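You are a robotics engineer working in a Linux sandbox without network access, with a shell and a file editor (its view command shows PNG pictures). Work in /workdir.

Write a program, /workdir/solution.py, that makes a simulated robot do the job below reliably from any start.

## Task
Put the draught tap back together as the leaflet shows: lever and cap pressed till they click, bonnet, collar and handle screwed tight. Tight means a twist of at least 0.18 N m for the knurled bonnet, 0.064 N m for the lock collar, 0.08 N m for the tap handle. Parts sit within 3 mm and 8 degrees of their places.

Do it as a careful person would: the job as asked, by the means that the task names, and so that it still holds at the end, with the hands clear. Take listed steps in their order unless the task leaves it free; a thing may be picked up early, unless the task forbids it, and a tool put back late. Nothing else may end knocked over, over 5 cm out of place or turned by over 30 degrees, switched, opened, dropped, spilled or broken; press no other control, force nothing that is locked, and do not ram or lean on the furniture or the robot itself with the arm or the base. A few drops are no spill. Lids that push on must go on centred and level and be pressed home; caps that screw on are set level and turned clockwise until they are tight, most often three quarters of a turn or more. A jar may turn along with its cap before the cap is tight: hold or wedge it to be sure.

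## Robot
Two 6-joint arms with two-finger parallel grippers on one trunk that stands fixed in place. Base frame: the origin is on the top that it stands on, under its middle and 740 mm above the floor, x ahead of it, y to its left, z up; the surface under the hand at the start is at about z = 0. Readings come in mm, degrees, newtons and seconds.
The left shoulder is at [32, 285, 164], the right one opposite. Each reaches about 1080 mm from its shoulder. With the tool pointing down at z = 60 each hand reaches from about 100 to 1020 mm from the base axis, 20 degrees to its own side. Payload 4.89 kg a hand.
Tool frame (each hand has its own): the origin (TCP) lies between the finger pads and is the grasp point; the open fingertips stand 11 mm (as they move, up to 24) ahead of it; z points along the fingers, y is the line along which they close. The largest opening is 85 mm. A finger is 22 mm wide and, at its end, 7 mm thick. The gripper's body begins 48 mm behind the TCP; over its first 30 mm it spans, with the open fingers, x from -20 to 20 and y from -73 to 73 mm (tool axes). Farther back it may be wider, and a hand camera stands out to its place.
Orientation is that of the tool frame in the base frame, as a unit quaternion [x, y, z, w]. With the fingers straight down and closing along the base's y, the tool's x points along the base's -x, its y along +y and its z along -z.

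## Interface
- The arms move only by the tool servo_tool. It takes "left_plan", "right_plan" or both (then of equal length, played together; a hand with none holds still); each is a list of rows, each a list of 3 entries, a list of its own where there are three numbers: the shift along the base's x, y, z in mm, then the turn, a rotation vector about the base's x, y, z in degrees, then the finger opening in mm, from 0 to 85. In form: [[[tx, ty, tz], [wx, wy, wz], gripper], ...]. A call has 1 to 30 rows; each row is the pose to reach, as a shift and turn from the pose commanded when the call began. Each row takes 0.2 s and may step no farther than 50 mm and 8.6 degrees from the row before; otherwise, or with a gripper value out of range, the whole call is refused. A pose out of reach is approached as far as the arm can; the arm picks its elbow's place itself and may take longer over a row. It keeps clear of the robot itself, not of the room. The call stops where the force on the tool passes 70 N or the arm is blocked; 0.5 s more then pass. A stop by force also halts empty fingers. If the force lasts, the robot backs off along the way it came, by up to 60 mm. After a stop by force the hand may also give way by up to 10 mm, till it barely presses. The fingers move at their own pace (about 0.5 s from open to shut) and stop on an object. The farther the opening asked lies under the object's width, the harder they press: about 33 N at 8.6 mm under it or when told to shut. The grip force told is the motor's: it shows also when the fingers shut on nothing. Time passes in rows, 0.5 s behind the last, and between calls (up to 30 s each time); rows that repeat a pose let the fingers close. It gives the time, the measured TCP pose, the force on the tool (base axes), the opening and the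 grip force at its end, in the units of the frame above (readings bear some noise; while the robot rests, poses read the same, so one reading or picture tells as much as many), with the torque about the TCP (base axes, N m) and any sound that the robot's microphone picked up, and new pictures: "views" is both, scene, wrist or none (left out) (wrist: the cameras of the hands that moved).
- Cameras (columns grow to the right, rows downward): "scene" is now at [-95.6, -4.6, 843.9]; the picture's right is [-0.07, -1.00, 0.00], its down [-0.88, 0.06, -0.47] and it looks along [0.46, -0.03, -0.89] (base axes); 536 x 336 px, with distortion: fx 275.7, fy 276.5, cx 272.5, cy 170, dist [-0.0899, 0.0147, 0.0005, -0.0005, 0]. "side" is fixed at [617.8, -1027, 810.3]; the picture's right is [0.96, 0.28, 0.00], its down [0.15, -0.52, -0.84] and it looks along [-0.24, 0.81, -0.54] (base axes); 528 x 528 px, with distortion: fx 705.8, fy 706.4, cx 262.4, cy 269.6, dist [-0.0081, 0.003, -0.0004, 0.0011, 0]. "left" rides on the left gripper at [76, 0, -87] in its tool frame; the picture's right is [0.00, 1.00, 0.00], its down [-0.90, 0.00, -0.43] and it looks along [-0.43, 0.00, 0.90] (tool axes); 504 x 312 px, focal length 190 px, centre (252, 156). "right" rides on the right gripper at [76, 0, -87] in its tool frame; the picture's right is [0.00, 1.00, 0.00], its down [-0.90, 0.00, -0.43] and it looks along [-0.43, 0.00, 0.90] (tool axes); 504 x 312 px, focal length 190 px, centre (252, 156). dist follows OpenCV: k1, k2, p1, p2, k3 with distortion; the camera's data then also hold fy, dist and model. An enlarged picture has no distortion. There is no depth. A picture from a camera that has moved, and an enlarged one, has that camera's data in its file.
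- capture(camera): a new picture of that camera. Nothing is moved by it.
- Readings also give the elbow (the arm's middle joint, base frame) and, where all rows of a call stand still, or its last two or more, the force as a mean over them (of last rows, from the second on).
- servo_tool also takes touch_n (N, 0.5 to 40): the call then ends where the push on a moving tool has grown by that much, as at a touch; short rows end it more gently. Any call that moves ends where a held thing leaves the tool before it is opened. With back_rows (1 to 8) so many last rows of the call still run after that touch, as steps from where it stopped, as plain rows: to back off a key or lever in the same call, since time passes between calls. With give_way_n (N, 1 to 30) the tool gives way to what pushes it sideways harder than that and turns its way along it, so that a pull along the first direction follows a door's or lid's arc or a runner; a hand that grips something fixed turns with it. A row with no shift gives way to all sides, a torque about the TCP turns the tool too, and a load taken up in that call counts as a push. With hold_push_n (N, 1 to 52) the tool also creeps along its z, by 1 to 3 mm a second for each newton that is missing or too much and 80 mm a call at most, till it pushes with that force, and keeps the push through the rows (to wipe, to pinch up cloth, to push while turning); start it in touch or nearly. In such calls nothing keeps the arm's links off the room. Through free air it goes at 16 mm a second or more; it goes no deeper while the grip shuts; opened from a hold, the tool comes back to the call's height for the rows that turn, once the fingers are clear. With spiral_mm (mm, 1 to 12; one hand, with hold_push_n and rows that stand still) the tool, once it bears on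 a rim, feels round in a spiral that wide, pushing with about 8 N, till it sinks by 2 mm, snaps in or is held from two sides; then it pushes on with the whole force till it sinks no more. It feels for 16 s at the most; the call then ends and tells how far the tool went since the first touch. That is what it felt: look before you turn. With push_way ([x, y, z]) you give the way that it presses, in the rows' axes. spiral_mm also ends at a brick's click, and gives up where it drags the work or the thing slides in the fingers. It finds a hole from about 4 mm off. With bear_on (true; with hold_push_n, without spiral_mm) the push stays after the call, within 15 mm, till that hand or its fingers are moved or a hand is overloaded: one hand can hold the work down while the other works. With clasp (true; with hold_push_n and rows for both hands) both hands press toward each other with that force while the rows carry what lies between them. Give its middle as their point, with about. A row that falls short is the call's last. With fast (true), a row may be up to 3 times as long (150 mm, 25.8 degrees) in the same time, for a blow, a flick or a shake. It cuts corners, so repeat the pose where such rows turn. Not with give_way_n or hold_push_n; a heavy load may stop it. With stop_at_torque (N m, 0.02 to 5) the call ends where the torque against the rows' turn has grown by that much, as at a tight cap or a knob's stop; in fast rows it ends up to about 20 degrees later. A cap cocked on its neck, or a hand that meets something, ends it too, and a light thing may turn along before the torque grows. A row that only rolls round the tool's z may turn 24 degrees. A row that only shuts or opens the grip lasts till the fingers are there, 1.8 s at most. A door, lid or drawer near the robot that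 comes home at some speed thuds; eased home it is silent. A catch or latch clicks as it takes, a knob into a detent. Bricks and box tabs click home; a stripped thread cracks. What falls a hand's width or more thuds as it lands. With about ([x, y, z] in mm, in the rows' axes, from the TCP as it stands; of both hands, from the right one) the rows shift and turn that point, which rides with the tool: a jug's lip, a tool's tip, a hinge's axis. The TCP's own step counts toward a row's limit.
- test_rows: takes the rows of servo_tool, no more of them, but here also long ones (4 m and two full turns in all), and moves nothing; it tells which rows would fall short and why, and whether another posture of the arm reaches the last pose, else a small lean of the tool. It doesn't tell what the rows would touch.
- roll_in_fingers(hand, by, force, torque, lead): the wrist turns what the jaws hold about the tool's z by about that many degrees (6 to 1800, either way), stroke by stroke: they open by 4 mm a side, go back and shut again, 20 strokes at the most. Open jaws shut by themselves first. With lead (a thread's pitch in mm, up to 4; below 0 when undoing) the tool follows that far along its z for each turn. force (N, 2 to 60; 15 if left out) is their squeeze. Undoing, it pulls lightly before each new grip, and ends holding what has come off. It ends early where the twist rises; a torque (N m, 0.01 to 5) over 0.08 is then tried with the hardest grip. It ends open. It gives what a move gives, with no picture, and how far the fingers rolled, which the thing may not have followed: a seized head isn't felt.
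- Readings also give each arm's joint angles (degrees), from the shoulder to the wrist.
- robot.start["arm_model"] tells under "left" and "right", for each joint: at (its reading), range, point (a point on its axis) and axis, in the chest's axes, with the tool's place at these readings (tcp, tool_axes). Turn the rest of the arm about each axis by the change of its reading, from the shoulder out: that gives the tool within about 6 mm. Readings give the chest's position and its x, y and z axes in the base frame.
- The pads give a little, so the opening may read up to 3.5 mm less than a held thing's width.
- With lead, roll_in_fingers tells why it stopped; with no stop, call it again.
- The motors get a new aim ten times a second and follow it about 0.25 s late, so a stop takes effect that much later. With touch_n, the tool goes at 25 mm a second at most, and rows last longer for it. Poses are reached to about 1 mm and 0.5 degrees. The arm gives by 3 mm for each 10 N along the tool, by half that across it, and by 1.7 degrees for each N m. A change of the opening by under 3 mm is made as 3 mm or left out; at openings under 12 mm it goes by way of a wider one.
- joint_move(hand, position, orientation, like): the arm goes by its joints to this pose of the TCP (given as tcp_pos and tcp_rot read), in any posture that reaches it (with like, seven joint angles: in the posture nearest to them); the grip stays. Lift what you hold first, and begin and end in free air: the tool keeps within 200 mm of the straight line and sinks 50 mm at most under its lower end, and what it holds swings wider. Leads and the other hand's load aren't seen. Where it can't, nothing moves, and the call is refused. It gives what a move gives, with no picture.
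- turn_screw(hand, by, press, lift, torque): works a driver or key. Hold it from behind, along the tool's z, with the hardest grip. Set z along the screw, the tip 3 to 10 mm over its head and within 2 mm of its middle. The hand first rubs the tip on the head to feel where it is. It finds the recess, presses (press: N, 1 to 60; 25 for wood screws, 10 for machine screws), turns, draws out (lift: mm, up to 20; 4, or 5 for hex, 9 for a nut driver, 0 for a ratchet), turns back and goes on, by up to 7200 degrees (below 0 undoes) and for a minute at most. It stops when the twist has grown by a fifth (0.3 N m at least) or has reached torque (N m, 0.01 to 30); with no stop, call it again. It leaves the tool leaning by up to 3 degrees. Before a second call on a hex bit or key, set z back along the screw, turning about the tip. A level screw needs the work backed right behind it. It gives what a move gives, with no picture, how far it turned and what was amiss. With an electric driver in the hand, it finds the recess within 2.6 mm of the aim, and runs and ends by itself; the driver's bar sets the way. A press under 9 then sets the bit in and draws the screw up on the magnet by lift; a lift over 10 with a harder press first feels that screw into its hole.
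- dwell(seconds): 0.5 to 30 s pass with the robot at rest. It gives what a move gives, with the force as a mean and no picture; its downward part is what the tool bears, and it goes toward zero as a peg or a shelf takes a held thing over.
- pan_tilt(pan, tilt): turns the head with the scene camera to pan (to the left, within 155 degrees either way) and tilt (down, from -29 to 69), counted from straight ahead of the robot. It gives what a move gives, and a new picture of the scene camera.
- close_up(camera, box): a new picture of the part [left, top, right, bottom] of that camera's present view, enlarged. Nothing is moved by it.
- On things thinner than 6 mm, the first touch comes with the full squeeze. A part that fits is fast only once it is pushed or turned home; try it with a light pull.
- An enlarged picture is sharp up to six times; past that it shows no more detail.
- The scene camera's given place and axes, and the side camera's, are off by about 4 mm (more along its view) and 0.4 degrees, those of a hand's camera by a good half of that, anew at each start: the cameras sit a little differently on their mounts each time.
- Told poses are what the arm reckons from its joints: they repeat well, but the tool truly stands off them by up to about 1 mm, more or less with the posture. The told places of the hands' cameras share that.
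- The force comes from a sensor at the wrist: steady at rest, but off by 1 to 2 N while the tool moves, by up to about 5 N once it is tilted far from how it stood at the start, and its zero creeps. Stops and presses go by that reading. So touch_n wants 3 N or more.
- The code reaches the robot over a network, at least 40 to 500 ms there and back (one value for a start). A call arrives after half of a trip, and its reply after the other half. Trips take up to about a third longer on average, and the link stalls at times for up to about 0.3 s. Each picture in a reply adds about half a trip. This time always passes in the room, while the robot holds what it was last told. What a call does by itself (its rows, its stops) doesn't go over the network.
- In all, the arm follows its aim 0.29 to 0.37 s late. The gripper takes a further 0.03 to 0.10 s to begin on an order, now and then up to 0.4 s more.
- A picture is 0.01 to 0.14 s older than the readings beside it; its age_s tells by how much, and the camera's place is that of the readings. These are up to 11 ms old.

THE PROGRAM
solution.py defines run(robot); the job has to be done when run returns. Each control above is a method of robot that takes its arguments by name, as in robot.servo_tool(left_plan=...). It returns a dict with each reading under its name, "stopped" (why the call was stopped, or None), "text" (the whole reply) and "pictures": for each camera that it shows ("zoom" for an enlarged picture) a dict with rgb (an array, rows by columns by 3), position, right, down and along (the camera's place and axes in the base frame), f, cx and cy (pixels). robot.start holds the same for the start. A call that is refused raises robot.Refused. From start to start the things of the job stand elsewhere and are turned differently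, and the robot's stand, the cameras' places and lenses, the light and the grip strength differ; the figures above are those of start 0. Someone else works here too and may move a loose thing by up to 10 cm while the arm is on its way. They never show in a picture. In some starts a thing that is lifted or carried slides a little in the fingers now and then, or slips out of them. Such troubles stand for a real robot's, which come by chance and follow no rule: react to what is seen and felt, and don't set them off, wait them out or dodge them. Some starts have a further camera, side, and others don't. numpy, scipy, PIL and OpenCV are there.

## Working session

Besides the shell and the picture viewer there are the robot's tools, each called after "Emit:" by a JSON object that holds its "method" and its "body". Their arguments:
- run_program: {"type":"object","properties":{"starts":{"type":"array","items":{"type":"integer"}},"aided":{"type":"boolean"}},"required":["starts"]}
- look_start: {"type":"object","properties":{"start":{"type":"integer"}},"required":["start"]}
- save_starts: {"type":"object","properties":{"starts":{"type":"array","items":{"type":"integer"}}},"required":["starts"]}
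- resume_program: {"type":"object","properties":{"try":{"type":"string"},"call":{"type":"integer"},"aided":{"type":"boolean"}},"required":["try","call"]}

Start 0 reads:
clock: 0.0
left_tcp_pos: [529.7, 185.5, 402.1]
left_tcp_rot: [0.0, 1.0, 0.0, 0.001]
left_ft_force: [0.0, 0.0, 0.0]
left_ft_torque: [0.0, 0.0, 0.0]
left_width: 85.1
left_finger_force: 0.0
left_joint angles: [11.8, 2.6, 0.0, 79.3, 82.0, 90.0, 11.7]
left_elbow: [77.1, 409.0, 589.1]
right_tcp_pos: [505.9, -242.6, 397.9]
right_tcp_rot: [0.0, 1.0, 0.0, -0.001]
right_ft_force: [0.0, 0.0, 0.0]
right_ft_torque: [0.0, 0.0, 0.0]
right_width: 85.1
right_finger_force: 0.0
right_joint angles: [5.5, -3.7, 0.0, 86.1, 82.3, 90.0, 5.5]
right_elbow: [31.9, -416.0, 588.0]
chest position: [0.0, 0.1, 163.9]
chest axes: [[1.0, 0.0, 0.0], [0.0, 1.0, 0.0], [0.0, 0.0, 1.0]]
head pan, tilt: [-4.1, 62.3]
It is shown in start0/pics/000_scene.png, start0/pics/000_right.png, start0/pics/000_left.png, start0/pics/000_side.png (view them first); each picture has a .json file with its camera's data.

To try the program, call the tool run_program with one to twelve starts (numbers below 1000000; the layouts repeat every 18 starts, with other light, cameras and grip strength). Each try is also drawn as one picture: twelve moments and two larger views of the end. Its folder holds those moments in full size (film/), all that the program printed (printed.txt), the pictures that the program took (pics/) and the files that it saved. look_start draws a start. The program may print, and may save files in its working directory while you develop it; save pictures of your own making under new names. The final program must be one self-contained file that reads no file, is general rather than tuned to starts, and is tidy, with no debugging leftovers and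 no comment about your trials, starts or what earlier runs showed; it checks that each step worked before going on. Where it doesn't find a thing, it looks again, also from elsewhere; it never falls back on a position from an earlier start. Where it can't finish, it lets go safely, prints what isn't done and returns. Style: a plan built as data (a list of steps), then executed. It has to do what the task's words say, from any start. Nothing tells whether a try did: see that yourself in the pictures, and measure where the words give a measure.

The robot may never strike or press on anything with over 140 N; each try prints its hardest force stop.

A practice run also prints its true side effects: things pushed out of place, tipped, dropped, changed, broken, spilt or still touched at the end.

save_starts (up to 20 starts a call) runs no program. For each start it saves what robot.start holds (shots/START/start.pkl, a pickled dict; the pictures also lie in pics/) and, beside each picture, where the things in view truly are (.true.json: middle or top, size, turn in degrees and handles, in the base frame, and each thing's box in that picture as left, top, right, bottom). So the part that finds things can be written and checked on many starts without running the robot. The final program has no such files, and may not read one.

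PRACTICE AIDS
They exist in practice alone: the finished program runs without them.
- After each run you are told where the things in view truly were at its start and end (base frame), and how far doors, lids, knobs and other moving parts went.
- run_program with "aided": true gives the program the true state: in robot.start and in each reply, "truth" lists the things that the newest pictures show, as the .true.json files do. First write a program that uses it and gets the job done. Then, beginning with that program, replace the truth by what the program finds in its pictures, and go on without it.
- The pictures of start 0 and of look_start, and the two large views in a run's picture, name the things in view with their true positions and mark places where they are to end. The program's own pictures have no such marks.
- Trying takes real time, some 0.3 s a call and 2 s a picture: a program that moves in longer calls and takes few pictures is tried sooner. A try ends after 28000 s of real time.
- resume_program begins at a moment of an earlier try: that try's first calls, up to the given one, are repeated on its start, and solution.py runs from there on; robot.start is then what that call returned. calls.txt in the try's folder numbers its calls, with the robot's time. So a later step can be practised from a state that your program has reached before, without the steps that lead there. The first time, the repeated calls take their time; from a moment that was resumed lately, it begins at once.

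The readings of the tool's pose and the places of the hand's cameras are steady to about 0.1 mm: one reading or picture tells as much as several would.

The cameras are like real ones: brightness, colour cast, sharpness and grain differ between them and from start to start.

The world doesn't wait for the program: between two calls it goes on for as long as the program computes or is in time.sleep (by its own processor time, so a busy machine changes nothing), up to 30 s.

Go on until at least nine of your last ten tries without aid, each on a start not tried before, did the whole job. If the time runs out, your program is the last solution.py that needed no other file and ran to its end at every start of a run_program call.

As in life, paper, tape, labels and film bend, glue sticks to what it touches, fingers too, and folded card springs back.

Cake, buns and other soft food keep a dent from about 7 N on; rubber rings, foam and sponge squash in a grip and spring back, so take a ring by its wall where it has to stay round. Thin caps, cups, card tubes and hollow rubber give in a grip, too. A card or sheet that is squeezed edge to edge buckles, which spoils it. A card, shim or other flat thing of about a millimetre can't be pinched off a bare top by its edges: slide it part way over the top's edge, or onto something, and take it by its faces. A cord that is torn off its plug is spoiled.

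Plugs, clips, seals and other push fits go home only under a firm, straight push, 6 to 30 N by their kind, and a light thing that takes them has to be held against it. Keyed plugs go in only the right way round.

```bash
cd /workdir; ls -laR . | head -50; cat start0/pics/*.json
```

```text
.:
total 16
drwxr-xr-x  4 agent agent 4096 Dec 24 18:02 .
drwxr-xr-x 22 root  root  4096 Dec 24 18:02 ..
drwxr-xr-x  2 agent agent 4096 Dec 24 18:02 pics
drwxr-xr-x  3 agent agent 4096 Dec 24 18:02 start0

./pics:
total 8
drwxr-xr-x 2 agent agent 4096 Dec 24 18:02 .
drwxr-xr-x 4 agent agent 4096 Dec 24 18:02 ..

./start0:
total 12
drwxr-xr-x 3 agent agent 4096 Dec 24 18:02 .
drwxr-xr-x 4 agent agent 4096 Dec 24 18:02 ..
drwxr-xr-x 2 agent agent 4096 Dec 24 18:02 pics

./start0/pics:
total 1064
drwxr-xr-x 2 agent agent   4096 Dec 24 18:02 .
drwxr-xr-x 3 agent agent   4096 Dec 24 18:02 ..
-rw-r--r-- 1 agent agent    191 Jan  1  1970 000_left.json
-rw-r--r-- 1 agent agent 229478 Jan  1  1970 000_left.png
-rw-r--r-- 1 agent agent    194 Jan  1  1970 000_right.json
-rw-r--r-- 1 agent agent 190139 Jan  1  1970 000_right.png
-rw-r--r-- 1 agent agent    274 Jan  1  1970 000_scene.json
-rw-r--r-- 1 agent agent 229142 Jan  1  1970 000_scene.png
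-rw-r--r-- 1 agent agent    274 Jan  1  1970 000_side.json
-rw-r--r-- 1 agent agent 408734 Jan  1  1970 000_side.png
{"position": [454.1, 186.1, 488.2], "right": [0.0003, 1.0, -0.0012], "down": [0.902, 0.0002, 0.4316], "along": [0.4316, -0.0013, -0.902], "f": 189.8, "cx": 252.0, "cy": 156.0, "age_s": 0.042}{"position": [430.2, -242.5, 483.4], "right": [0.0005, 1.0, -0.0004], "down": [0.9033, -0.0003, 0.4291], "along": [0.4291, -0.0006, -0.9033], "f": 189.8, "cx": 252.0, "cy": 156.0, "age_s": 0.03}{"position": [-95.6, -4.6, 843.9], "right": [-0.0718, -0.9974, 0.0], "down": [-0.8828, 0.0636, -0.4655], "along": [0.4643, -0.0334, -0.8851], "f": 275.7, "cx": 272.5, "cy": 170.0, "fy": 276.5, "dist": [-0.0899, 0.0147, 0.0005, -0.0005, 0], "model": "radial", "age_s": 0.028}{"position": [617.8, -1027.0, 810.3], "right": [0.9587, 0.2844, 0.0], "down": [0.1531, -0.5161, -0.8427], "along": [-0.2397, 0.8079, -0.5383], "f": 705.8, "cx": 262.4, "cy": 269.6, "fy": 706.4, "dist": [-0.0081, 0.003, -0.0004, 0.0011, 0], "model": "radial", "age_s": 0.031}
```

View /workdir/start0/pics/000_scene.png

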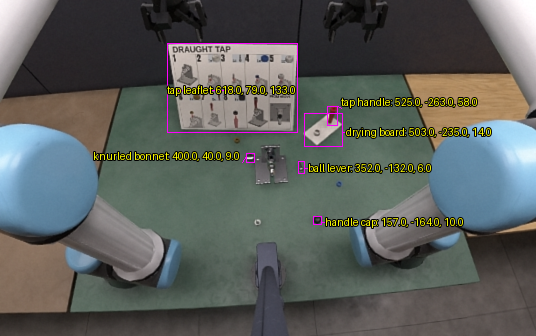

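View /workdir/start0/pics/000_side.png

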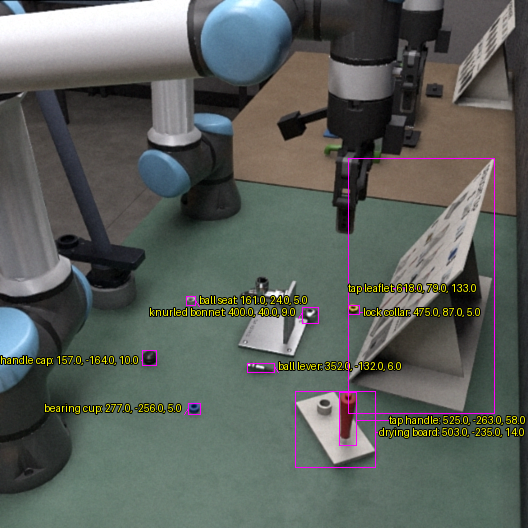

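View /workdir/start0/pics/000_left.png

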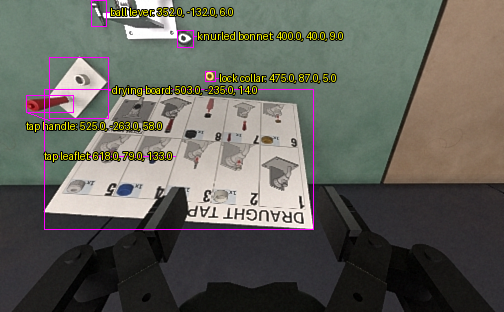

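View /workdir/start0/pics/000_right.png

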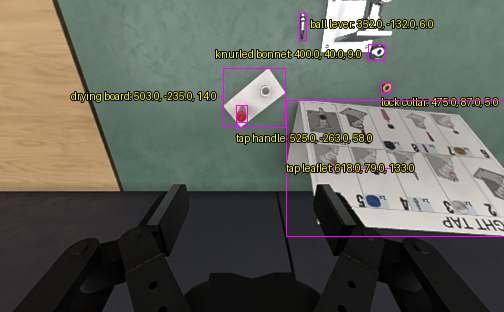

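Emit:
{"method": "save_starts", "body": {"starts": [0,1,2,3,4,5,6,7,8,9,10,11,12,13,14,15,16,17]}}

```text
shots/0: start.pkl, pics/000_scene.true.json, pics/000_right.true.json, pics/000_left.true.json, pics/000_side.true.json
shots/1: start.pkl, pics/000_scene.true.json, pics/000_right.true.json, pics/000_left.true.json, pics/000_side.true.json
shots/2: start.pkl, pics/000_scene.true.json, pics/000_right.true.json, pics/000_left.true.json, pics/000_side.true.json
shots/3: start.pkl, pics/000_scene.true.json, pics/000_right.true.json, pics/000_left.true.json, pics/000_side.true.json
shots/4: start.pkl, pics/000_scene.true.json, pics/000_right.true.json, pics/000_left.true.json, pics/000_side.true.json
shots/5: start.pkl, pics/000_scene.true.json, pics/000_right.true.json, pics/000_left.true.json, pics/000_side.true.json
shots/6: start.pkl, pics/000_scene.true.json, pics/000_right.true.json, pics/000_left.true.json, pics/000_side.true.json
shots/7: start.pkl, pics/000_scene.true.json, pics/000_right.true.json, pics/000_left.true.json, pics/000_side.true.json
shots/8: start.pkl, pics/000_scene.true.json, pics/000_right.true.json, pics/000_left.true.json, pics/000_side.true.json
shots/9: start.pkl, pics/000_scene.true.json, pics/000_right.true.json, pics/000_left.true.json, pics/000_side.true.json
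shots/10: start.pkl, pics/000_scene.true.json, pics/000_right.true.json, pics/000_left.true.json, pics/000_side.true.json
shots/11: start.pkl, pics/000_scene.true.json, pics/000_right.true.json, pics/000_left.true.json, pics/000_side.true.json
shots/12: start.pkl, pics/000_scene.true.json, pics/000_right.true.json, pics/000_left.true.json, pics/000_side.true.json
shots/13: start.pkl, pics/000_scene.true.json, pics/000_right.true.json, pics/000_left.true.json, pics/000_side.true.json
shots/14: start.pkl, pics/000_scene.true.json, pics/000_right.true.json, pics/000_left.true.json, pics/000_side.true.json
shots/15: start.pkl, pics/000_scene.true.json, pics/000_right.true.json, pics/000_left.true.json, pics/000_side.true.json
shots/16: start.pkl, pics/000_scene.true.json, pics/000_right.true.json, pics/000_left.true.json, pics/000_side.true.json
shots/17: start.pkl, pics/000_scene.true.json, pics/000_right.true.json, pics/000_left.true.json, pics/000_side.true.json
```

```bash
cd /workdir; nproc; free -g; python3 -V; python3 -c "import cv2, scipy, numpy; print(cv2.__version__, scipy.__version__, numpy.__version__)"; pip list 2>/dev/null | head -50
```

```text
2
               total        used        free      shared  buff/cache   available
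Mem:               3           0           3           0           0           3
Swap:              0           0           0
Python 3.13.15
4.12.0 1.16.1 2.3.5
```

```bash
cd /workdir; ls -la shots/0 shots/0/pics; for c in scene side left right; do echo $c; cat shots/0/pics/000_$c.true.json; echo; done; python3 -c "
import pickle
d=pickle.load(open('shots/0/start.pkl','rb'))
for k,v in d.items():
    if k=='pictures':
        for c,p in v.items(): print(c,{a:(b if a!='rgb' else b.shape) for a,b in p.items()})
    else: print(k,repr(v))
"
```

```text
shots/0:
total 2284
drwxr-xr-x  3 agent agent    4096 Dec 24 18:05 .
drwxr-xr-x 20 agent agent    4096 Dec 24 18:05 ..
drwxr-xr-x  2 agent agent    4096 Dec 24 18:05 pics
-rw-r--r--  1 agent agent 2325401 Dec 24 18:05 start.pkl

shots/0/pics:
total 1092
drwxr-xr-x 2 agent agent   4096 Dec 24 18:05 .
drwxr-xr-x 3 agent agent   4096 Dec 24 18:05 ..
-rw-r--r-- 1 agent agent    191 Jan  1  1970 000_left.json
-rw-r--r-- 1 agent agent 229637 Jan  1  1970 000_left.png
-rw-r--r-- 1 agent agent   1420 Jan  1  1970 000_left.true.json
-rw-r--r-- 1 agent agent    194 Jan  1  1970 000_right.json
-rw-r--r-- 1 agent agent 187604 Jan  1  1970 000_right.png
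-rw-r--r-- 1 agent agent   1428 Jan  1  1970 000_right.true.json
-rw-r--r-- 1 agent agent    274 Jan  1  1970 000_scene.json
-rw-r--r-- 1 agent agent 229828 Jan  1  1970 000_scene.png
-rw-r--r-- 1 agent agent   1434 Jan  1  1970 000_scene.true.json
-rw-r--r-- 1 agent agent    274 Jan  1  1970 000_side.json
-rw-r--r-- 1 agent agent 418649 Jan  1  1970 000_side.png
-rw-r--r-- 1 agent agent   1522 Jan  1  1970 000_side.true.json
scene
{"time_s": 0.0, "things": [{"name": "ball seat", "centre": [161.0, 24.0, 5.0], "size": [17.0, 17.0, 9.0], "yaw": -77.0, "tilt": 0, "foot_top_z": [0.0, 9.0]}, {"name": "bearing cup", "centre": [277.0, -256.0, 5.0], "size": [17.0, 17.0, 9.0], "yaw": -169.0, "tilt": 0, "foot_top_z": [0.0, 9.0]}, {"name": "ball lever", "centre": [352.0, -132.0, 6.0], "size": [15.0, 15.0, 48.0], "yaw": -60.0, "tilt": 97, "foot_top_z": [-6.0, 18.0], "box": [298, 161, 304, 173]}, {"name": "knurled bonnet", "centre": [400.0, 40.0, 9.0], "size": [30.0, 30.0, 18.0], "yaw": -94.0, "tilt": 0, "foot_top_z": [0.0, 18.0], "box": [246, 153, 254, 162]}, {"name": "lock collar", "centre": [475.0, 87.0, 5.0], "size": [20.0, 20.0, 9.0], "yaw": -102.0, "tilt": 0, "foot_top_z": [0.0, 9.0]}, {"name": "tap handle", "centre": [525.0, -263.0, 58.0], "size": [24.0, 24.0, 96.0], "yaw": -52.0, "tilt": 0, "foot_top_z": [10.0, 106.0], "box": [327, 106, 337, 125]}, {"name": "handle cap", "centre": [157.0, -164.0, 10.0], "size": [24.0, 24.0, 19.0], "yaw": -43.0, "tilt": 0, "foot_top_z": [0.0, 19.0], "box": [313, 216, 321, 224]}, {"name": "tap leaflet", "centre": [618.0, 79.0, 133.0], "size": [420.0, 193.0, 265.0], "yaw": -95.0, "tilt": 0, "foot_top_z": [0.0, 265.0], "box": [167, 43, 297, 132]}, {"name": "drying board", "centre": [503.0, -235.0, 14.0], "size": [140.0, 70.0, 27.0], "yaw": -52.0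, "tilt": 0, "foot_top_z": [0.0, 27.0], "box": [304, 113, 342, 146]}]}
side
{"time_s": 0.0, "things": [{"name": "ball seat", "centre": [161.0, 24.0, 5.0], "size": [17.0, 17.0, 9.0], "yaw": -77.0, "tilt": 0, "foot_top_z": [0.0, 9.0], "box": [186, 296, 195, 305]}, {"name": "bearing cup", "centre": [277.0, -256.0, 5.0], "size": [17.0, 17.0, 9.0], "yaw": -169.0, "tilt": 0, "foot_top_z": [0.0, 9.0], "box": [188, 403, 200, 414]}, {"name": "ball lever", "centre": [352.0, -132.0, 6.0], "size": [15.0, 15.0, 48.0], "yaw": -60.0, "tilt": 97, "foot_top_z": [-6.0, 18.0], "box": [247, 363, 274, 372]}, {"name": "knurled bonnet", "centre": [400.0, 40.0, 9.0], "size": [30.0, 30.0, 18.0], "yaw": -94.0, "tilt": 0, "foot_top_z": [0.0, 18.0], "box": [302, 307, 318, 323]}, {"name": "lock collar", "centre": [475.0, 87.0, 5.0], "size": [20.0, 20.0, 9.0], "yaw": -102.0, "tilt": 0, "foot_top_z": [0.0, 9.0], "box": [348, 305, 359, 314]}, {"name": "tap handle", "centre": [525.0, -263.0, 58.0], "size": [24.0, 24.0, 96.0], "yaw": -52.0, "tilt": 0, "foot_top_z": [10.0, 106.0], "box": [339, 392, 356, 445]}, {"name": "handle cap", "centre": [157.0, -164.0, 10.0], "size": [24.0, 24.0, 19.0], "yaw": -43.0, "tilt": 0, "foot_top_z": [0.0, 19.0], "box": [142, 350, 156, 365]}, {"name": "tap leaflet", "centre": [618.0, 79.0, 133.0], "size": [420.0, 193.0, 265.0], "yaw": -95.0, "tilt": 0, "foot_top_z": [0.0, 265.0], "box": [348, 158, 494, 413]}, {"name": "drying board", "centre": [503.0, -235.0, 14.0], "size": [140.0, 70.0, 27.0], "yaw": -52.0, "tilt": 0, "foot_top_z": [0.0, 27.0], "box": [295, 391, 375, 467]}]}
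left
{"time_s": 0.0, "things": [{"name": "ball seat", "centre": [161.0, 24.0, 5.0], "size": [17.0, 17.0, 9.0], "yaw": -77.0, "tilt": 0, "foot_top_z": [0.0, 9.0]}, {"name": "bearing cup", "centre": [277.0, -256.0, 5.0], "size": [17.0, 17.0, 9.0], "yaw": -169.0, "tilt": 0, "foot_top_z": [0.0, 9.0]}, {"name": "ball lever", "centre": [352.0, -132.0, 6.0], "size": [15.0, 15.0, 48.0], "yaw": -60.0, "tilt": 97, "foot_top_z": [-6.0, 18.0], "box": [91, 0, 106, 26]}, {"name": "knurled bonnet", "centre": [400.0, 40.0, 9.0], "size": [30.0, 30.0, 18.0], "yaw": -94.0, "tilt": 0, "foot_top_z": [0.0, 18.0], "box": [177, 30, 193, 47]}, {"name": "lock collar", "centre": [475.0, 87.0, 5.0], "size": [20.0, 20.0, 9.0], "yaw": -102.0, "tilt": 0, "foot_top_z": [0.0, 9.0], "box": [205, 71, 215, 81]}, {"name": "tap handle", "centre": [525.0, -263.0, 58.0], "size": [24.0, 24.0, 96.0], "yaw": -52.0, "tilt": 0, "foot_top_z": [10.0, 106.0], "box": [26, 95, 73, 112]}, {"name": "handle cap", "centre": [157.0, -164.0, 10.0], "size": [24.0, 24.0, 19.0], "yaw": -43.0, "tilt": 0, "foot_top_z": [0.0, 19.0]}, {"name": "tap leaflet", "centre": [618.0, 79.0, 133.0], "size": [420.0, 193.0, 265.0], "yaw": -95.0, "tilt": 0, "foot_top_z": [0.0, 265.0], "box": [44, 89, 313, 229]}, {"name": "drying board", "centre": [503.0, -235.0, 14.0], "size": [140.0, 70.0, 27.0], "yaw": -52.0, "tilt": 0, "foot_top_z": [0.0, 27.0], "box": [49, 57, 108, 118]}]}
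right
{"time_s": 0.0, "things": [{"name": "ball seat", "centre": [161.0, 24.0, 5.0], "size": [17.0, 17.0, 9.0], "yaw": -77.0, "tilt": 0, "foot_top_z": [0.0, 9.0]}, {"name": "bearing cup", "centre": [277.0, -256.0, 5.0], "size": [17.0, 17.0, 9.0], "yaw": -169.0, "tilt": 0, "foot_top_z": [0.0, 9.0]}, {"name": "ball lever", "centre": [352.0, -132.0, 6.0], "size": [15.0, 15.0, 48.0], "yaw": -60.0, "tilt": 97, "foot_top_z": [-6.0, 18.0], "box": [299, 13, 306, 40]}, {"name": "knurled bonnet", "centre": [400.0, 40.0, 9.0], "size": [30.0, 30.0, 18.0], "yaw": -94.0, "tilt": 0, "foot_top_z": [0.0, 18.0], "box": [368, 44, 385, 60]}, {"name": "lock collar", "centre": [475.0, 87.0, 5.0], "size": [20.0, 20.0, 9.0], "yaw": -102.0, "tilt": 0, "foot_top_z": [0.0, 9.0], "box": [381, 83, 391, 92]}, {"name": "tap handle", "centre": [525.0, -263.0, 58.0], "size": [24.0, 24.0, 96.0], "yaw": -52.0, "tilt": 0, "foot_top_z": [10.0, 106.0], "box": [236, 105, 247, 122]}, {"name": "handle cap", "centre": [157.0, -164.0, 10.0], "size": [24.0, 24.0, 19.0], "yaw": -43.0, "tilt": 0, "foot_top_z": [0.0, 19.0]}, {"name": "tap leaflet", "centre": [618.0, 79.0, 133.0], "size": [420.0, 193.0, 265.0], "yaw": -95.0, "tilt": 0, "foot_top_z": [0.0, 265.0], "box": [286, 100, 504, 236]}, {"name": "drying board", "centre": [503.0, -235.0, 14.0], "size": [140.0, 70.0, 27.0], "yaw": -52.0, "tilt": 0, "foot_top_z": [0.0, 27.0], "box": [223, 68, 285, 127]}]}
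stopped None
text 'clock: 0.0\nleft_tcp_pos: [529.7, 185.5, 402.1]\nleft_tcp_rot: [0.0, 1.0, 0.0, 0.001]\nleft_ft_force: [0.0, 0.0, 0.0]\nleft_ft_torque: [0.0, 0.0, 0.0]\nleft_width: 85.1\nleft_finger_force: 0.0\nleft_joint angles: [11.8, 2.6, 0.0, 79.3, 82.0, 90.0, 11.7]\nleft_elbow: [77.1, 409.0, 589.1]\nright_tcp_pos: [505.9, -242.6, 397.9]\nright_tcp_rot: [0.0, 1.0, 0.0, -0.001]\nright_ft_force: [0.0, 0.0, 0.0]\nright_ft_torque: [0.0, 0.0, 0.0]\nright_width: 85.1\nright_finger_force: 0.0\nright_joint angles: [5.5, -3.7, 0.0, 86.1, 82.3, 90.0, 5.5]\nright_elbow: [31.9, -416.0, 588.0]\nchest position: [0.0, 0.1, 163.9]\nchest axes: [[1.0, 0.0, 0.0], [0.0, 1.0, 0.0], [0.0, 0.0, 1.0]]\nhead pan, tilt: [-4.1, 62.3]'
clock 0.0
left_tcp_pos [529.7, 185.5, 402.1]
left_tcp_rot [0.0, 1.0, 0.0, 0.001]
left_ft_force [0.0, 0.0, 0.0]
left_ft_torque [0.0, 0.0, 0.0]
left_width 85.1
left_finger_force 0.0
left_joint angles [11.8, 2.6, 0.0, 79.3, 82.0, 90.0, 11.7]
left_elbow [77.1, 409.0, 589.1]
right_tcp_pos [505.9, -242.6, 397.9]
right_tcp_rot [0.0, 1.0, 0.0, -0.001]
right_ft_force [0.0, 0.0, 0.0]
right_ft_torque [0.0, 0.0, 0.0]
right_width 85.1
right_finger_force 0.0
right_joint angles [5.5, -3.7, 0.0, 86.1, 82.3, 90.0, 5.5]
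right_elbow [31.9, -416.0, 588.0]
chest position [0.0, 0.1, 163.9]
chest axes [[1.0, 0.0, 0.0], [0.0, 1.0, 0.0], [0.0, 0.0, 1.0]]
head pan, tilt [-4.1, 62.3]
scene {'position': array([-95.6,  -4.6, 843.9]), 'right': array([-0.0718, -0.9974,  0.    ]), 'down': array([-0.8828,  0.0636, -0.4655]), 'along': array([ 0.4643, -0.0334, -0.8851]), 'f': 275.7, 'cx': 272.5, 'cy': 170.0, 'fy': 276.5, 'dist': array([-0.0899,  0.0147,  0.0005, -0.0005,  0.    ]), 'model': 'radial', 'age_s': 0.028, 'rgb': (336, 536, 3)}
right {'position': array([ 430.2, -242.5,  483.4]), 'right': array([ 5.e-04,  1.e+00, -4.e-04]), 'down': array([ 9.033e-01, -3.000e-04,  4.291e-01]), 'along': array([ 4.291e-01, -6.000e-04, -9.033e-01]), 'f': 189.8, 'cx': 252.0, 'cy': 156.0, 'age_s': 0.03, 'rgb': (312, 504, 3)}
left {'position': array([454.1, 186.1, 488.2]), 'right': array([ 3.0e-04,  1.0e+00, -1.2e-03]), 'down': array([9.020e-01, 2.000e-04, 4.316e-01]), 'along': array([ 0.4316, -0.0013, -0.902 ]), 'f': 189.8, 'cx': 252.0, 'cy': 156.0, 'age_s': 0.042, 'rgb': (312, 504, 3)}
side {'position': array([  617.8, -1027. ,   810.3]), 'right': array([0.9587, 0.2844, 0.    ]), 'down': array([ 0.1531, -0.5161, -0.8427]), 'along': array([-0.2397,  0.8079, -0.5383]), 'f': 705.8, 'cx': 262.4, 'cy': 269.6, 'fy': 706.4, 'dist': array([-0.0081,  0.003 , -0.0004,  0.0011,  0.    ]), 'model': 'radial', 'age_s': 0.031, 'rgb': (528, 528, 3)}
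arm_model {'left': {'at': [11.76, 2.61, 0.0, 79.25, 81.95, 89.99, 11.73], 'range': [[-170.0, 170.0], [-95.0, 112.0], [0.0, 0.0], [2.0, 164.0], [-66.0, 273.0], [-170.0, 170.0], [-175.0, 175.0]], 'point': [[60.0, 420.0, 0.0], [31.9, 284.9, 0.0], [31.9, 284.9, 0.0], [77.5, 409.2, 424.6], [457.4, 330.1, 480.1], [431.5, 205.8, 480.1], [529.6, 185.3, 380.3]], 'axis': [[0.0, 0.0, -1.0], [0.2039, 0.979, 0.0], [0.0, 0.0, 0.0], [0.2039, 0.979, 0.0], [-0.2039, -0.979, 0.0], [0.979, -0.2039, 0.0016], [-0.0015, 0.0005, 1.0]], 'slides': [False, False, False, False, False, False, False], 'tcp': [529.8, 185.3, 238.2], 'tool_axes': [[-1.0, 0.0006, -0.0015], [0.0006, 1.0, -0.0005], [0.0015, -0.0005, -1.0]]}, 'right': {'at': [5.47, -3.72, 0.0, 86.1, 82.32, 89.98, 5.5], 'range': [[-170.0, 170.0], [-95.0, 112.0], [0.0, 0.0], [2.0, 164.0], [-66.0, 273.0], [-170.0, 170.0], [-175.0, 175.0]], 'point': [[60.0, -420.0, 0.0], [46.9, -282.6, 0.0], [46.9, -282.6, 0.0], [31.9, -415.7, 424.1], [418.6, -378.6, 476.1], [406.5, -252.2, 476.1], [506.0, -242.7, 376.0]], 'axis': [[0.0, 0.0, 1.0], [-0.0953, 0.9955, 0.0], [0.0, 0.0, 0.0], [-0.0953, 0.9955, 0.0], [0.0953, -0.9955, 0.0], [-0.9955, -0.0953, 0.0011], [-0.0011, 0.0003, -1.0]], 'slides': [False, False, False, False, False, False, False], 'tcp': [505.8, -242.6, 234.0], 'tool_axes': [[-1.0, 0.0005, 0.0011], [0.0005, 1.0, 0.0003], [-0.0011, 0.0003, -1.0]]}}
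```

```bash
cd /workdir; cat > mont.py <<'E'
import sys, cv2, numpy as np
def mont(files,out,cols=3,scale=1.0,labels=None):
    ims=[cv2.imread(f) if isinstance(f,str) else f for f in files]
    ims=[cv2.resize(i,None,fx=scale,fy=scale,interpolation=cv2.INTER_CUBIC if scale>1 else cv2.INTER_AREA) if scale!=1 else i.copy() for i in ims]
    h=max(i.shape[0] for i in ims); w=max(i.shape[1] for i in ims)
    rows=(len(ims)+cols-1)//cols
    M=np.zeros((rows*h,cols*w,3),np.uint8)
    for k,i in enumerate(ims):
        r,c=divmod(k,cols); M[r*h:r*h+i.shape[0],c*w:c*w+i.shape[1]]=i
        l=labels[k] if labels else (files[k].split('/')[-1] if isinstance(files[k],str) else str(k))
        cv2.putText(M,str(l),(c*w+3,r*h+14),0,0.45,(0,255,255),1)
    cv2.imwrite(out,M)
if __name__=='__main__':
    mont(sys.argv[4:],sys.argv[1],int(sys.argv[2]),float(sys.argv[3]))
E
mkdir -p v; python3 -c "
from mont import *
mont([f'shots/{i}/pics/000_scene.png' for i in range(9)],'v/a.png',3,1,list(range(9)))
mont([f'shots/{i}/pics/000_scene.png' for i in range(9,18)],'v/b.png',3,1,list(range(9,18)))
"
python3 - <<'E'
import json,pickle,os
for s in range(18):
    t=json.load(open(f'/workdir/shots/{s}/pics/000_scene.true.json'))['things']
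    d=pickle.load(open(f'/workdir/shots/{s}/start.pkl','rb'))
    print(s,list(d['pictures']),d['left_tcp_pos'],d['right_tcp_pos'],d['chest position'],d['head pan, tilt'],d['pictures']['scene']['position'])
    print('   ','; '.join(f"{x['name'].split()[-1]} {[int(v) for v in x['centre']]} {[int(v) for v in x['size']]} y{int(x['yaw'])} t{x['tilt']}" for x in t))
E
```

```text
0 ['scene', 'right', 'left', 'side'] [529.7, 185.5, 402.1] [505.9, -242.6, 397.9] [0.0, 0.1, 163.9] [-4.1, 62.3] [-95.6  -4.6 843.9]
    seat [161, 24, 5] [17, 17, 9] y-77 t0; cup [277, -256, 5] [17, 17, 9] y-169 t0; lever [352, -132, 6] [15, 15, 48] y-60 t97; bonnet [400, 40, 9] [30, 30, 18] y-94 t0; collar [475, 87, 5] [20, 20, 9] y-102 t0; handle [525, -263, 58] [24, 24, 96] y-52 t0; cap [157, -164, 10] [24, 24, 19] y-43 t0; leaflet [618, 79, 133] [420, 193, 265] y-95 t0; board [503, -235, 14] [140, 70, 27] y-52 t0
1 ['scene', 'right', 'left', 'side'] [505.6, 345.4, 393.6] [545.7, -131.8, 299.4] [-0.1, 0.1, 163.8] [4.6, 65.0] [-99.1   4.8 840.8]
    seat [196, 117, 5] [17, 17, 9] y62 t0; cup [184, -139, 5] [17, 17, 9] y170 t0; lever [361, -133, 16] [15, 15, 48] y177 t97; bonnet [163, 219, 9] [30, 30, 18] y-81 t0; collar [292, 168, 5] [20, 20, 9] y-37 t0; handle [324, -164, 58] [24, 24, 96] y-115 t0; cap [388, 78, 10] [24, 24, 19] y176 t0; leaflet [542, 116, 133] [420, 193, 265] y-90 t0; board [339, -132, 14] [140, 70, 27] y-115 t0
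2 ['scene', 'right', 'left', 'side'] [543.8, 138.0, 325.5] [533.6, -334.5, 373.7] [0.0, 0.0, 164.0] [-21.6, 56.0] [-93.3 -26.4 851.3]
    seat [141, -116, 5] [17, 17, 9] y-34 t0; cup [262, -139, 5] [17, 17, 9] y-28 t0; lever [204, -158, 6] [15, 15, 48] y-53 t97; bonnet [208, 43, 9] [30, 30, 18] y18 t0; collar [468, 68, 5] [20, 20, 9] y57 t0; handle [397, -290, 58] [24, 24, 96] y-102 t0; cap [476, -39, 10] [24, 24, 19] y35 t0; leaflet [623, -149, 133] [420, 193, 265] y-87 t0; board [404, -256, 14] [140, 70, 27] y-102 t0
3 ['scene', 'right', 'left', 'side'] [494.2, 505.3, 337.7] [386.6, 39.1, 309.5] [0.1, 0.2, 164.0] [-10.8, 68.2] [-103.9  -10.7  837.6]
    seat [179, 209, 5] [17, 17, 9] y141 t0; cup [188, -27, 5] [17, 17, 9] y-35 t0; lever [264, 142, 6] [15, 15, 48] y-87 t97; bonnet [-30, 160, 9] [30, 30, 18] y137 t0; collar [324, 216, 5] [20, 20, 9] y-63 t0; handle [214, -172, 58] [24, 24, 96] y-72 t0; cap [49, -115, 10] [24, 24, 19] y-50 t0; leaflet [524, 142, 133] [420, 193, 265] y-94 t0; board [203, -139, 14] [140, 70, 27] y-72 t0
4 ['scene', 'right', 'left', 'side'] [557.9, 437.9, 336.4] [543.9, -138.1, 358.0] [0.0, 0.1, 164.0] [7.3, 60.8] [-94.2   8.4 845.5]
    seat [409, -15, 5] [17, 17, 9] y137 t0; cup [451, -60, 5] [17, 17, 9] y111 t0; lever [419, 155, 6] [15, 15, 48] y123 t97; bonnet [131, 135, 9] [30, 30, 18] y56 t0; collar [318, 186, 5] [20, 20, 9] y80 t0; handle [409, -197, 58] [24, 24, 96] y-100 t0; cap [223, 62, 10] [24, 24, 19] y-129 t0; leaflet [609, 48, 133] [420, 193, 265] y-80 t0; board [415, -163, 14] [140, 70, 27] y-100 t0
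5 ['scene', 'right', 'left', 'side'] [611.3, 198.8, 306.8] [556.4, -334.3, 355.2] [-0.1, 0.0, 164.0] [-7.1, 62.4] [-96.1  -8.1 843.7]
    seat [342, -112, 5] [17, 17, 9] y93 t0; cup [297, -204, 5] [17, 17, 9] y-170 t0; lever [245, -306, 6] [15, 15, 48] y-94 t97; bonnet [422, 303, 9] [30, 30, 18] y134 t0; collar [339, 351, 5] [20, 20, 9] y175 t0; handle [438, -173, 58] [24, 24, 96] y-86 t0; cap [181, -59, 10] [24, 24, 19] y-97 t0; leaflet [593, -17, 133] [420, 193, 265] y-89 t0; board [436, -138, 14] [140, 70, 27] y-86 t0
6 ['scene', 'right', 'left', 'side'] [442.0, 399.6, 326.0] [555.2, -79.5, 384.8] [0.1, 0.0, 164.0] [0.6, 63.8] [-9.720e+01  6.000e-01  8.422e+02]
    seat [475, 141, 5] [17, 17, 9] y-137 t0; cup [432, 96, 5] [17, 17, 9] y75 t0; lever [222, 24, 6] [15, 15, 48] y-26 t97; bonnet [270, 174, 9] [30, 30, 18] y-126 t0; collar [170, -47, 5] [20, 20, 9] y-147 t0; handle [365, -119, 58] [24, 24, 96] y-101 t0; cap [324, 188, 10] [24, 24, 19] y174 t0; leaflet [630, -22, 133] [420, 193, 265] y-83 t0; board [371, -85, 14] [140, 70, 27] y-101 t0
7 ['scene', 'right', 'left', 'side'] [507.4, 240.0, 384.5] [511.8, -229.7, 378.9] [-0.0, -0.1, 164.3] [4.7, 63.9] [-97.6   5.1 842. ]
    seat [390, 223, 5] [17, 17, 9] y80 t0; cup [435, -30, 5] [17, 17, 9] y120 t0; lever [175, -119, 6] [15, 15, 48] y-102 t97; bonnet [188, 50, 9] [30, 30, 18] y158 t0; collar [482, -15, 5] [20, 20, 9] y84 t0; handle [416, -209, 58] [24, 24, 96] y-87 t0; cap [304, -186, 10] [24, 24, 19] y33 t0; board [415, -174, 14] [140, 70, 27] y-87 t0; leaflet [637, 20, 133] [420, 193, 265] y-98 t0
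8 ['scene', 'right', 'left', 'side'] [559.7, 37.6, 341.6] [462.2, -317.9, 390.1] [0.1, 0.1, 164.2] [-16.3, 62.8] [-98.6 -18.  843.3]
    seat [470, -96, 5] [17, 17, 9] y111 t0; cup [480, -21, 5] [17, 17, 9] y117 t0; lever [197, -58, 6] [15, 15, 48] y-90 t97; bonnet [332, -120, 9] [30, 30, 18] y11 t0; collar [235, 28, 5] [20, 20, 9] y13 t0; handle [392, -276, 58] [24, 24, 96] y-123 t0; cap [312, -256, 10] [24, 24, 19] y-100 t0; leaflet [613, 58, 133] [420, 193, 265] y-90 t0; board [411, -247, 14] [140, 70, 27] y-123 t0
9 ['scene', 'right', 'left', 'side'] [534.2, 173.0, 361.7] [512.5, -228.9, 338.8] [-0.0, 0.2, 164.0] [-11.2, 60.1] [-94.1 -13.  846.4]
    seat [310, -151, 5] [17, 17, 9] y-109 t0; cup [180, -105, 5] [17, 17, 9] y61 t0; lever [293, -61, 12] [15, 15, 48] y-143 t113; bonnet [435, 139, 9] [30, 30, 18] y-13 t0; collar [435, 70, 5] [20, 20, 9] y-21 t0; handle [464, -246, 58] [24, 24, 96] y-60 t0; cap [189, 67, 10] [24, 24, 19] y-48 t0; leaflet [617, 118, 133] [420, 193, 265] y-94 t0; board [446, -215, 14] [140, 70, 27] y-60 t0
10 ['scene', 'right', 'left', 'side'] [505.8, 399.6, 406.3] [553.4, -90.3, 338.1] [-0.1, -0.1, 163.9] [24.7, 59.3] [-98.1  28.5 847.3]
    seat [185, 97, 5] [17, 17, 9] y29 t0; cup [236, 2, 5] [17, 17, 9] y174 t0; lever [357, 8, 6] [15, 15, 48] y-51 t97; bonnet [76, 230, 9] [30, 30, 18] y130 t0; collar [216, 315, 5] [20, 20, 9] y55 t0; handle [357, -122, 58] [24, 24, 96] y-85 t0; cap [255, -214, 10] [24, 24, 19] y-61 t0; leaflet [541, 234, 133] [420, 193, 265] y-106 t0; board [354, -87, 14] [140, 70, 27] y-85 t0
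11 ['scene', 'right', 'left', 'side'] [476.8, 436.3, 374.0] [467.2, -84.5, 406.7] [-0.0, -0.0, 163.9] [1.9, 62.7] [-96.    2.1 843.4]
    seat [223, 290, 5] [17, 17, 9] y17 t0; cup [311, -306, 5] [17, 17, 9] y108 t0; lever [366, 22, 6] [15, 15, 48] y29 t97; bonnet [411, 155, 9] [30, 30, 18] y113 t0; collar [411, 101, 5] [20, 20, 9] y171 t0; handle [307, -167, 58] [24, 24, 96] y-96 t0; cap [407, -44, 10] [24, 24, 19] y101 t0; leaflet [581, 112, 133] [420, 193, 265] y-85 t0; board [310, -132, 14] [140, 70, 27] y-96 t0
12 ['scene', 'right', 'left', 'side'] [545.3, 133.0, 301.2] [515.4, -223.3, 395.8] [-0.1, 0.1, 163.9] [-4.3, 64.3] [-98.   -4.6 841.7]
    seat [385, 137, 5] [17, 17, 9] y-149 t0; cup [440, -68, 5] [17, 17, 9] y-13 t0; lever [253, -169, 6] [15, 15, 48] y-94 t97; bonnet [322, -53, 9] [30, 30, 18] y100 t0; collar [178, 0, 5] [20, 20, 9] y144 t0; handle [386, -229, 58] [24, 24, 96] y-91 t0; cap [214, -109, 10] [24, 24, 19] y21 t0; leaflet [595, 12, 133] [420, 193, 265] y-86 t0; board [386, -194, 14] [140, 70, 27] y-91 t0
13 ['scene', 'right', 'left', 'side'] [570.2, 354.9, 359.5] [539.6, -155.1, 351.3] [0.0, -0.0, 164.0] [-4.5, 64.9] [-98.9  -4.8 840.9]
    seat [274, 151, 5] [17, 17, 9] y-59 t0; cup [256, -269, 5] [17, 17, 9] y-82 t0; lever [151, -98, 6] [15, 15, 48] y-92 t97; bonnet [404, -3, 9] [30, 30, 18] y-70 t0; collar [397, 198, 5] [20, 20, 9] y-31 t0; handle [376, -262, 58] [24, 24, 96] y-77 t0; cap [322, 84, 10] [24, 24, 19] y0 t0; leaflet [566, 79, 133] [420, 193, 265] y-98 t0; board [368, -228, 14] [140, 70, 27] y-77 t0
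14 ['scene', 'right', 'left', 'side'] [543.3, 140.1, 353.1] [508.7, -346.3, 338.3] [-0.1, 0.2, 163.7] [-8.6, 63.0] [-97.1  -9.5 843. ]
    seat [439, 30, 5] [17, 17, 9] y138 t0; cup [354, -133, 5] [17, 17, 9] y27 t0; lever [344, -251, 16] [15, 15, 48] y-58 t97; bonnet [237, 2, 9] [30, 30, 18] y-139 t0; collar [445, 91, 5] [20, 20, 9] y-139 t0; handle [317, -282, 58] [24, 24, 96] y-100 t0; cap [309, -133, 10] [24, 24, 19] y-163 t0; leaflet [585, -9, 133] [420, 193, 265] y-92 t0; board [323, -247, 14] [140, 70, 27] y-100 t0
15 ['scene', 'right', 'left', 'side'] [532.2, 445.4, 353.5] [556.2, -73.8, 334.3] [-0.0, 0.2, 163.9] [-22.9, 66.9] [-105.8  -22.9  838.9]
    seat [370, 54, 5] [17, 17, 9] y-28 t0; cup [243, 68, 5] [17, 17, 9] y-21 t0; lever [222, 132, 6] [15, 15, 48] y-152 t97; bonnet [47, 97, 9] [30, 30, 18] y-170 t0; collar [372, 167, 5] [20, 20, 9] y63 t0; handle [290, -250, 58] [24, 24, 96] y-82 t0; cap [140, -44, 10] [24, 24, 19] y-99 t0; leaflet [537, 62, 133] [420, 193, 265] y-93 t0; board [286, -215, 14] [140, 70, 27] y-82 t0
16 ['scene', 'right', 'left', 'side'] [456.2, 535.7, 318.1] [383.5, 60.6, 353.6] [0.1, 0.1, 164.1] [14.9, 64.3] [-100.1   16.   841.6]
    seat [272, 210, 5] [17, 17, 9] y16 t0; cup [423, -155, 5] [17, 17, 9] y-108 t0; lever [183, -1, 6] [15, 15, 48] y39 t97; bonnet [164, 195, 9] [30, 30, 18] y62 t0; collar [214, 414, 5] [20, 20, 9] y174 t0; handle [242, -152, 58] [24, 24, 96] y-92 t0; cap [347, 22, 10] [24, 24, 19] y23 t0; leaflet [535, 128, 133] [420, 193, 265] y-85 t0; board [244, -117, 14] [140, 70, 27] y-92 t0
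17 ['scene', 'right', 'left', 'side'] [474.1, 14.4, 387.9] [421.7, -471.2, 389.9] [0.1, -0.0, 164.1] [-22.7, 64.6] [-103.1  -23.8  841.2]
    seat [107, -2, 5] [17, 17, 9] y156 t0; cup [390, -151, 5] [17, 17, 9] y-157 t0; lever [475, -319, 6] [15, 15, 48] y-118 t97; bonnet [462, -86, 9] [30, 30, 18] y11 t0; collar [325, 22, 5] [20, 20, 9] y-34 t0; handle [359, -368, 58] [24, 24, 96] y-62 t0; cap [326, -195, 10] [24, 24, 19] y-103 t0; leaflet [635, -61, 133] [420, 193, 265] y-90 t0; board [343, -337, 14] [140, 70, 27] y-62 t0
```

View /workdir/v/a.png

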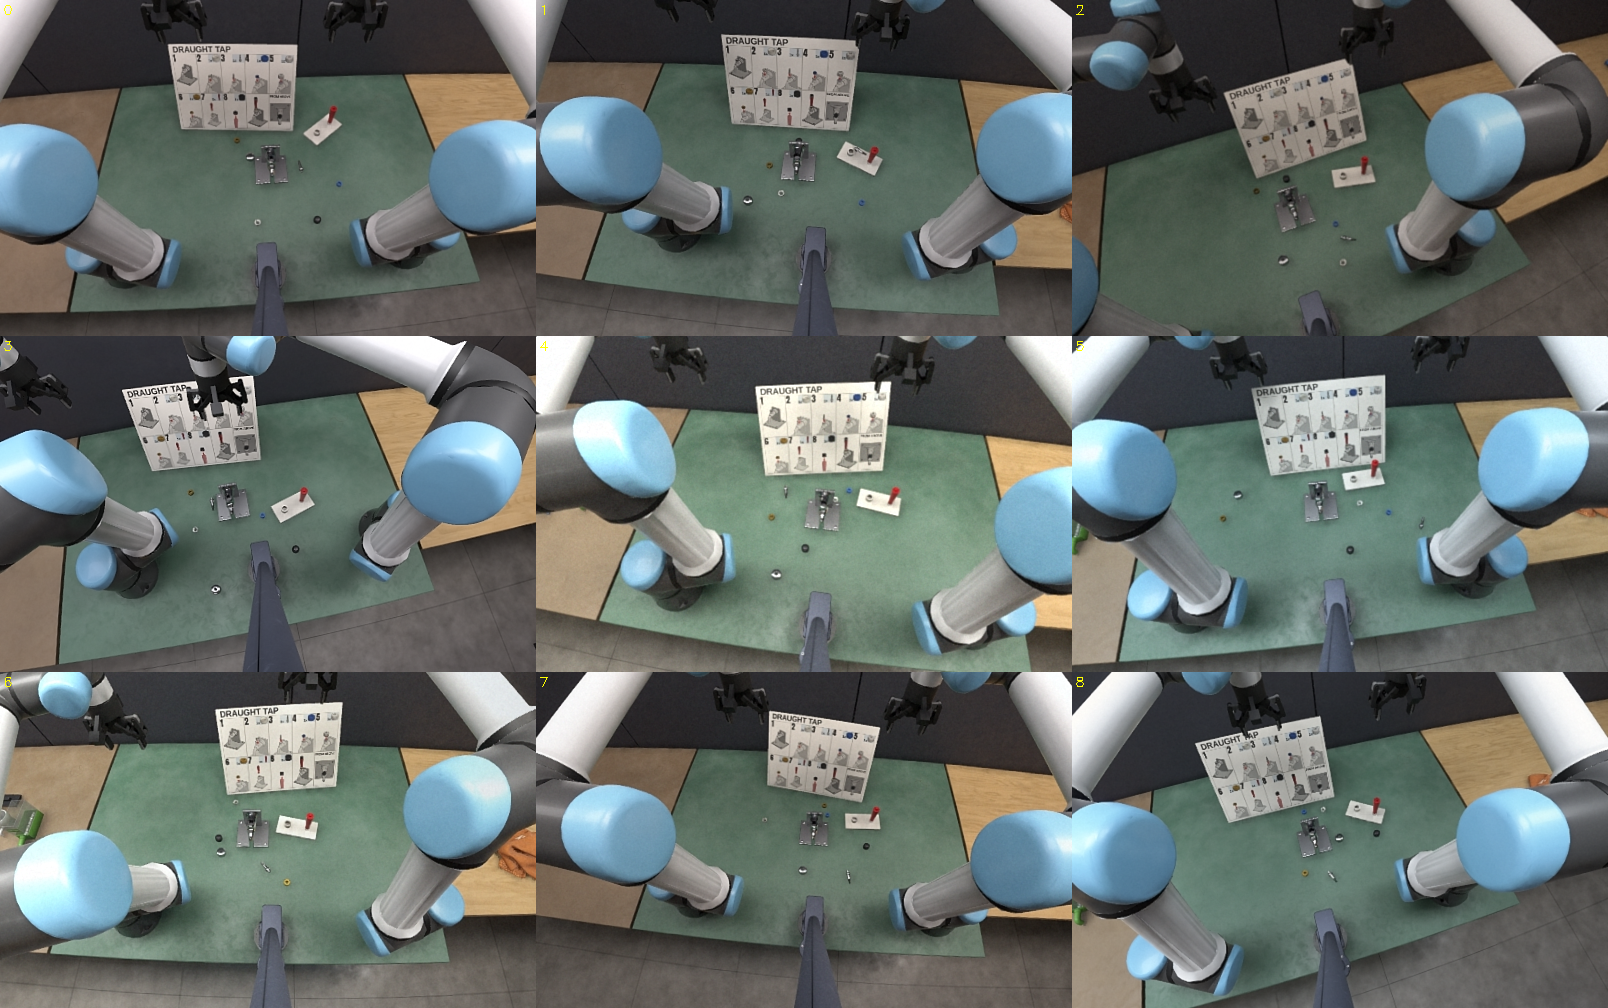

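View /workdir/v/b.png

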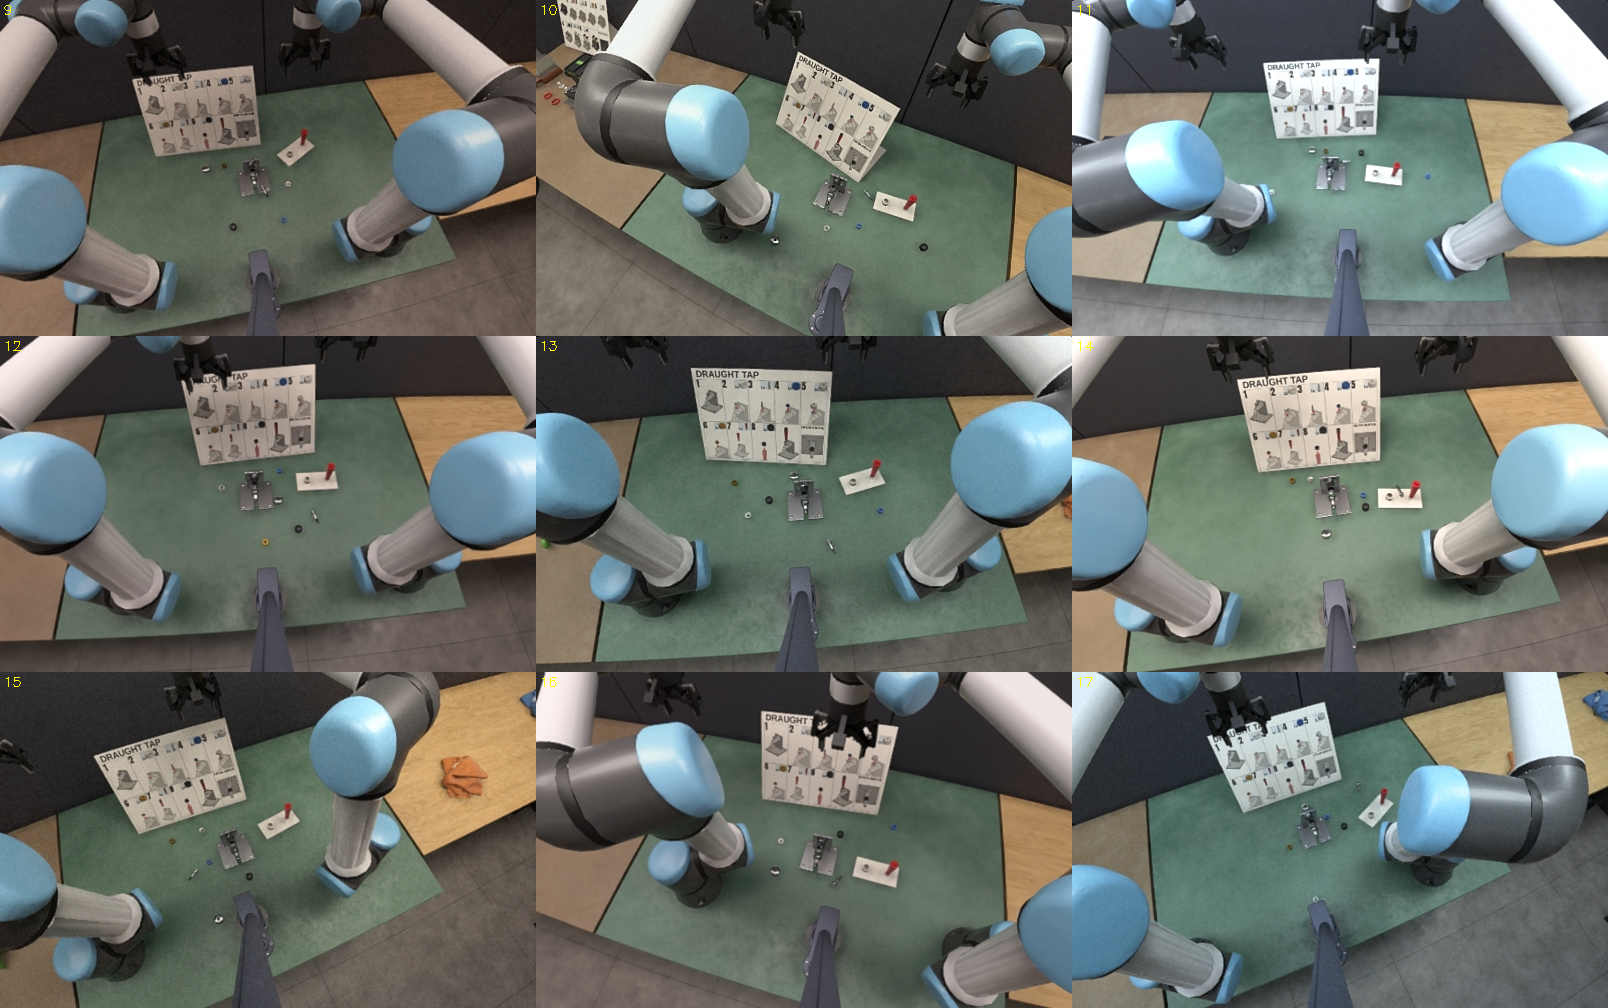

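```bash
cd /workdir; cat > solution.py <<'E'
import numpy as np, json
def run(robot):
    print(robot.start.get('truth'))
    print([m for m in dir(robot) if not m.startswith('_')])
    x0,y0,x1,y1=165,40,300,135
    r=robot.close_up(camera='scene',box=[x0,y0,x1,y1])
    print(r['text']); print({k:v for k,v in r['pictures']['zoom'].items() if k!='rgb'}, r['pictures']['zoom']['rgb'].shape)
    for b in ([165,45,235,95],[230,45,300,95],[172,88,240,135],[232,88,300,135],[240,135,310,190],[295,100,355,150]):
        r=robot.close_up(camera='scene',box=b)
        print({k:v for k,v in r['pictures']['zoom'].items() if k!='rgb'}, r['pictures']['zoom']['rgb'].shape)
    for b in ([230,265,330,365],[290,380,385,475],[235,345,290,390]):
        r=robot.close_up(camera='side',box=b)
        print({k:v for k,v in r['pictures']['zoom'].items() if k!='rgb'}, r['pictures']['zoom']['rgb'].shape)
E
```

```text
(no output)
```

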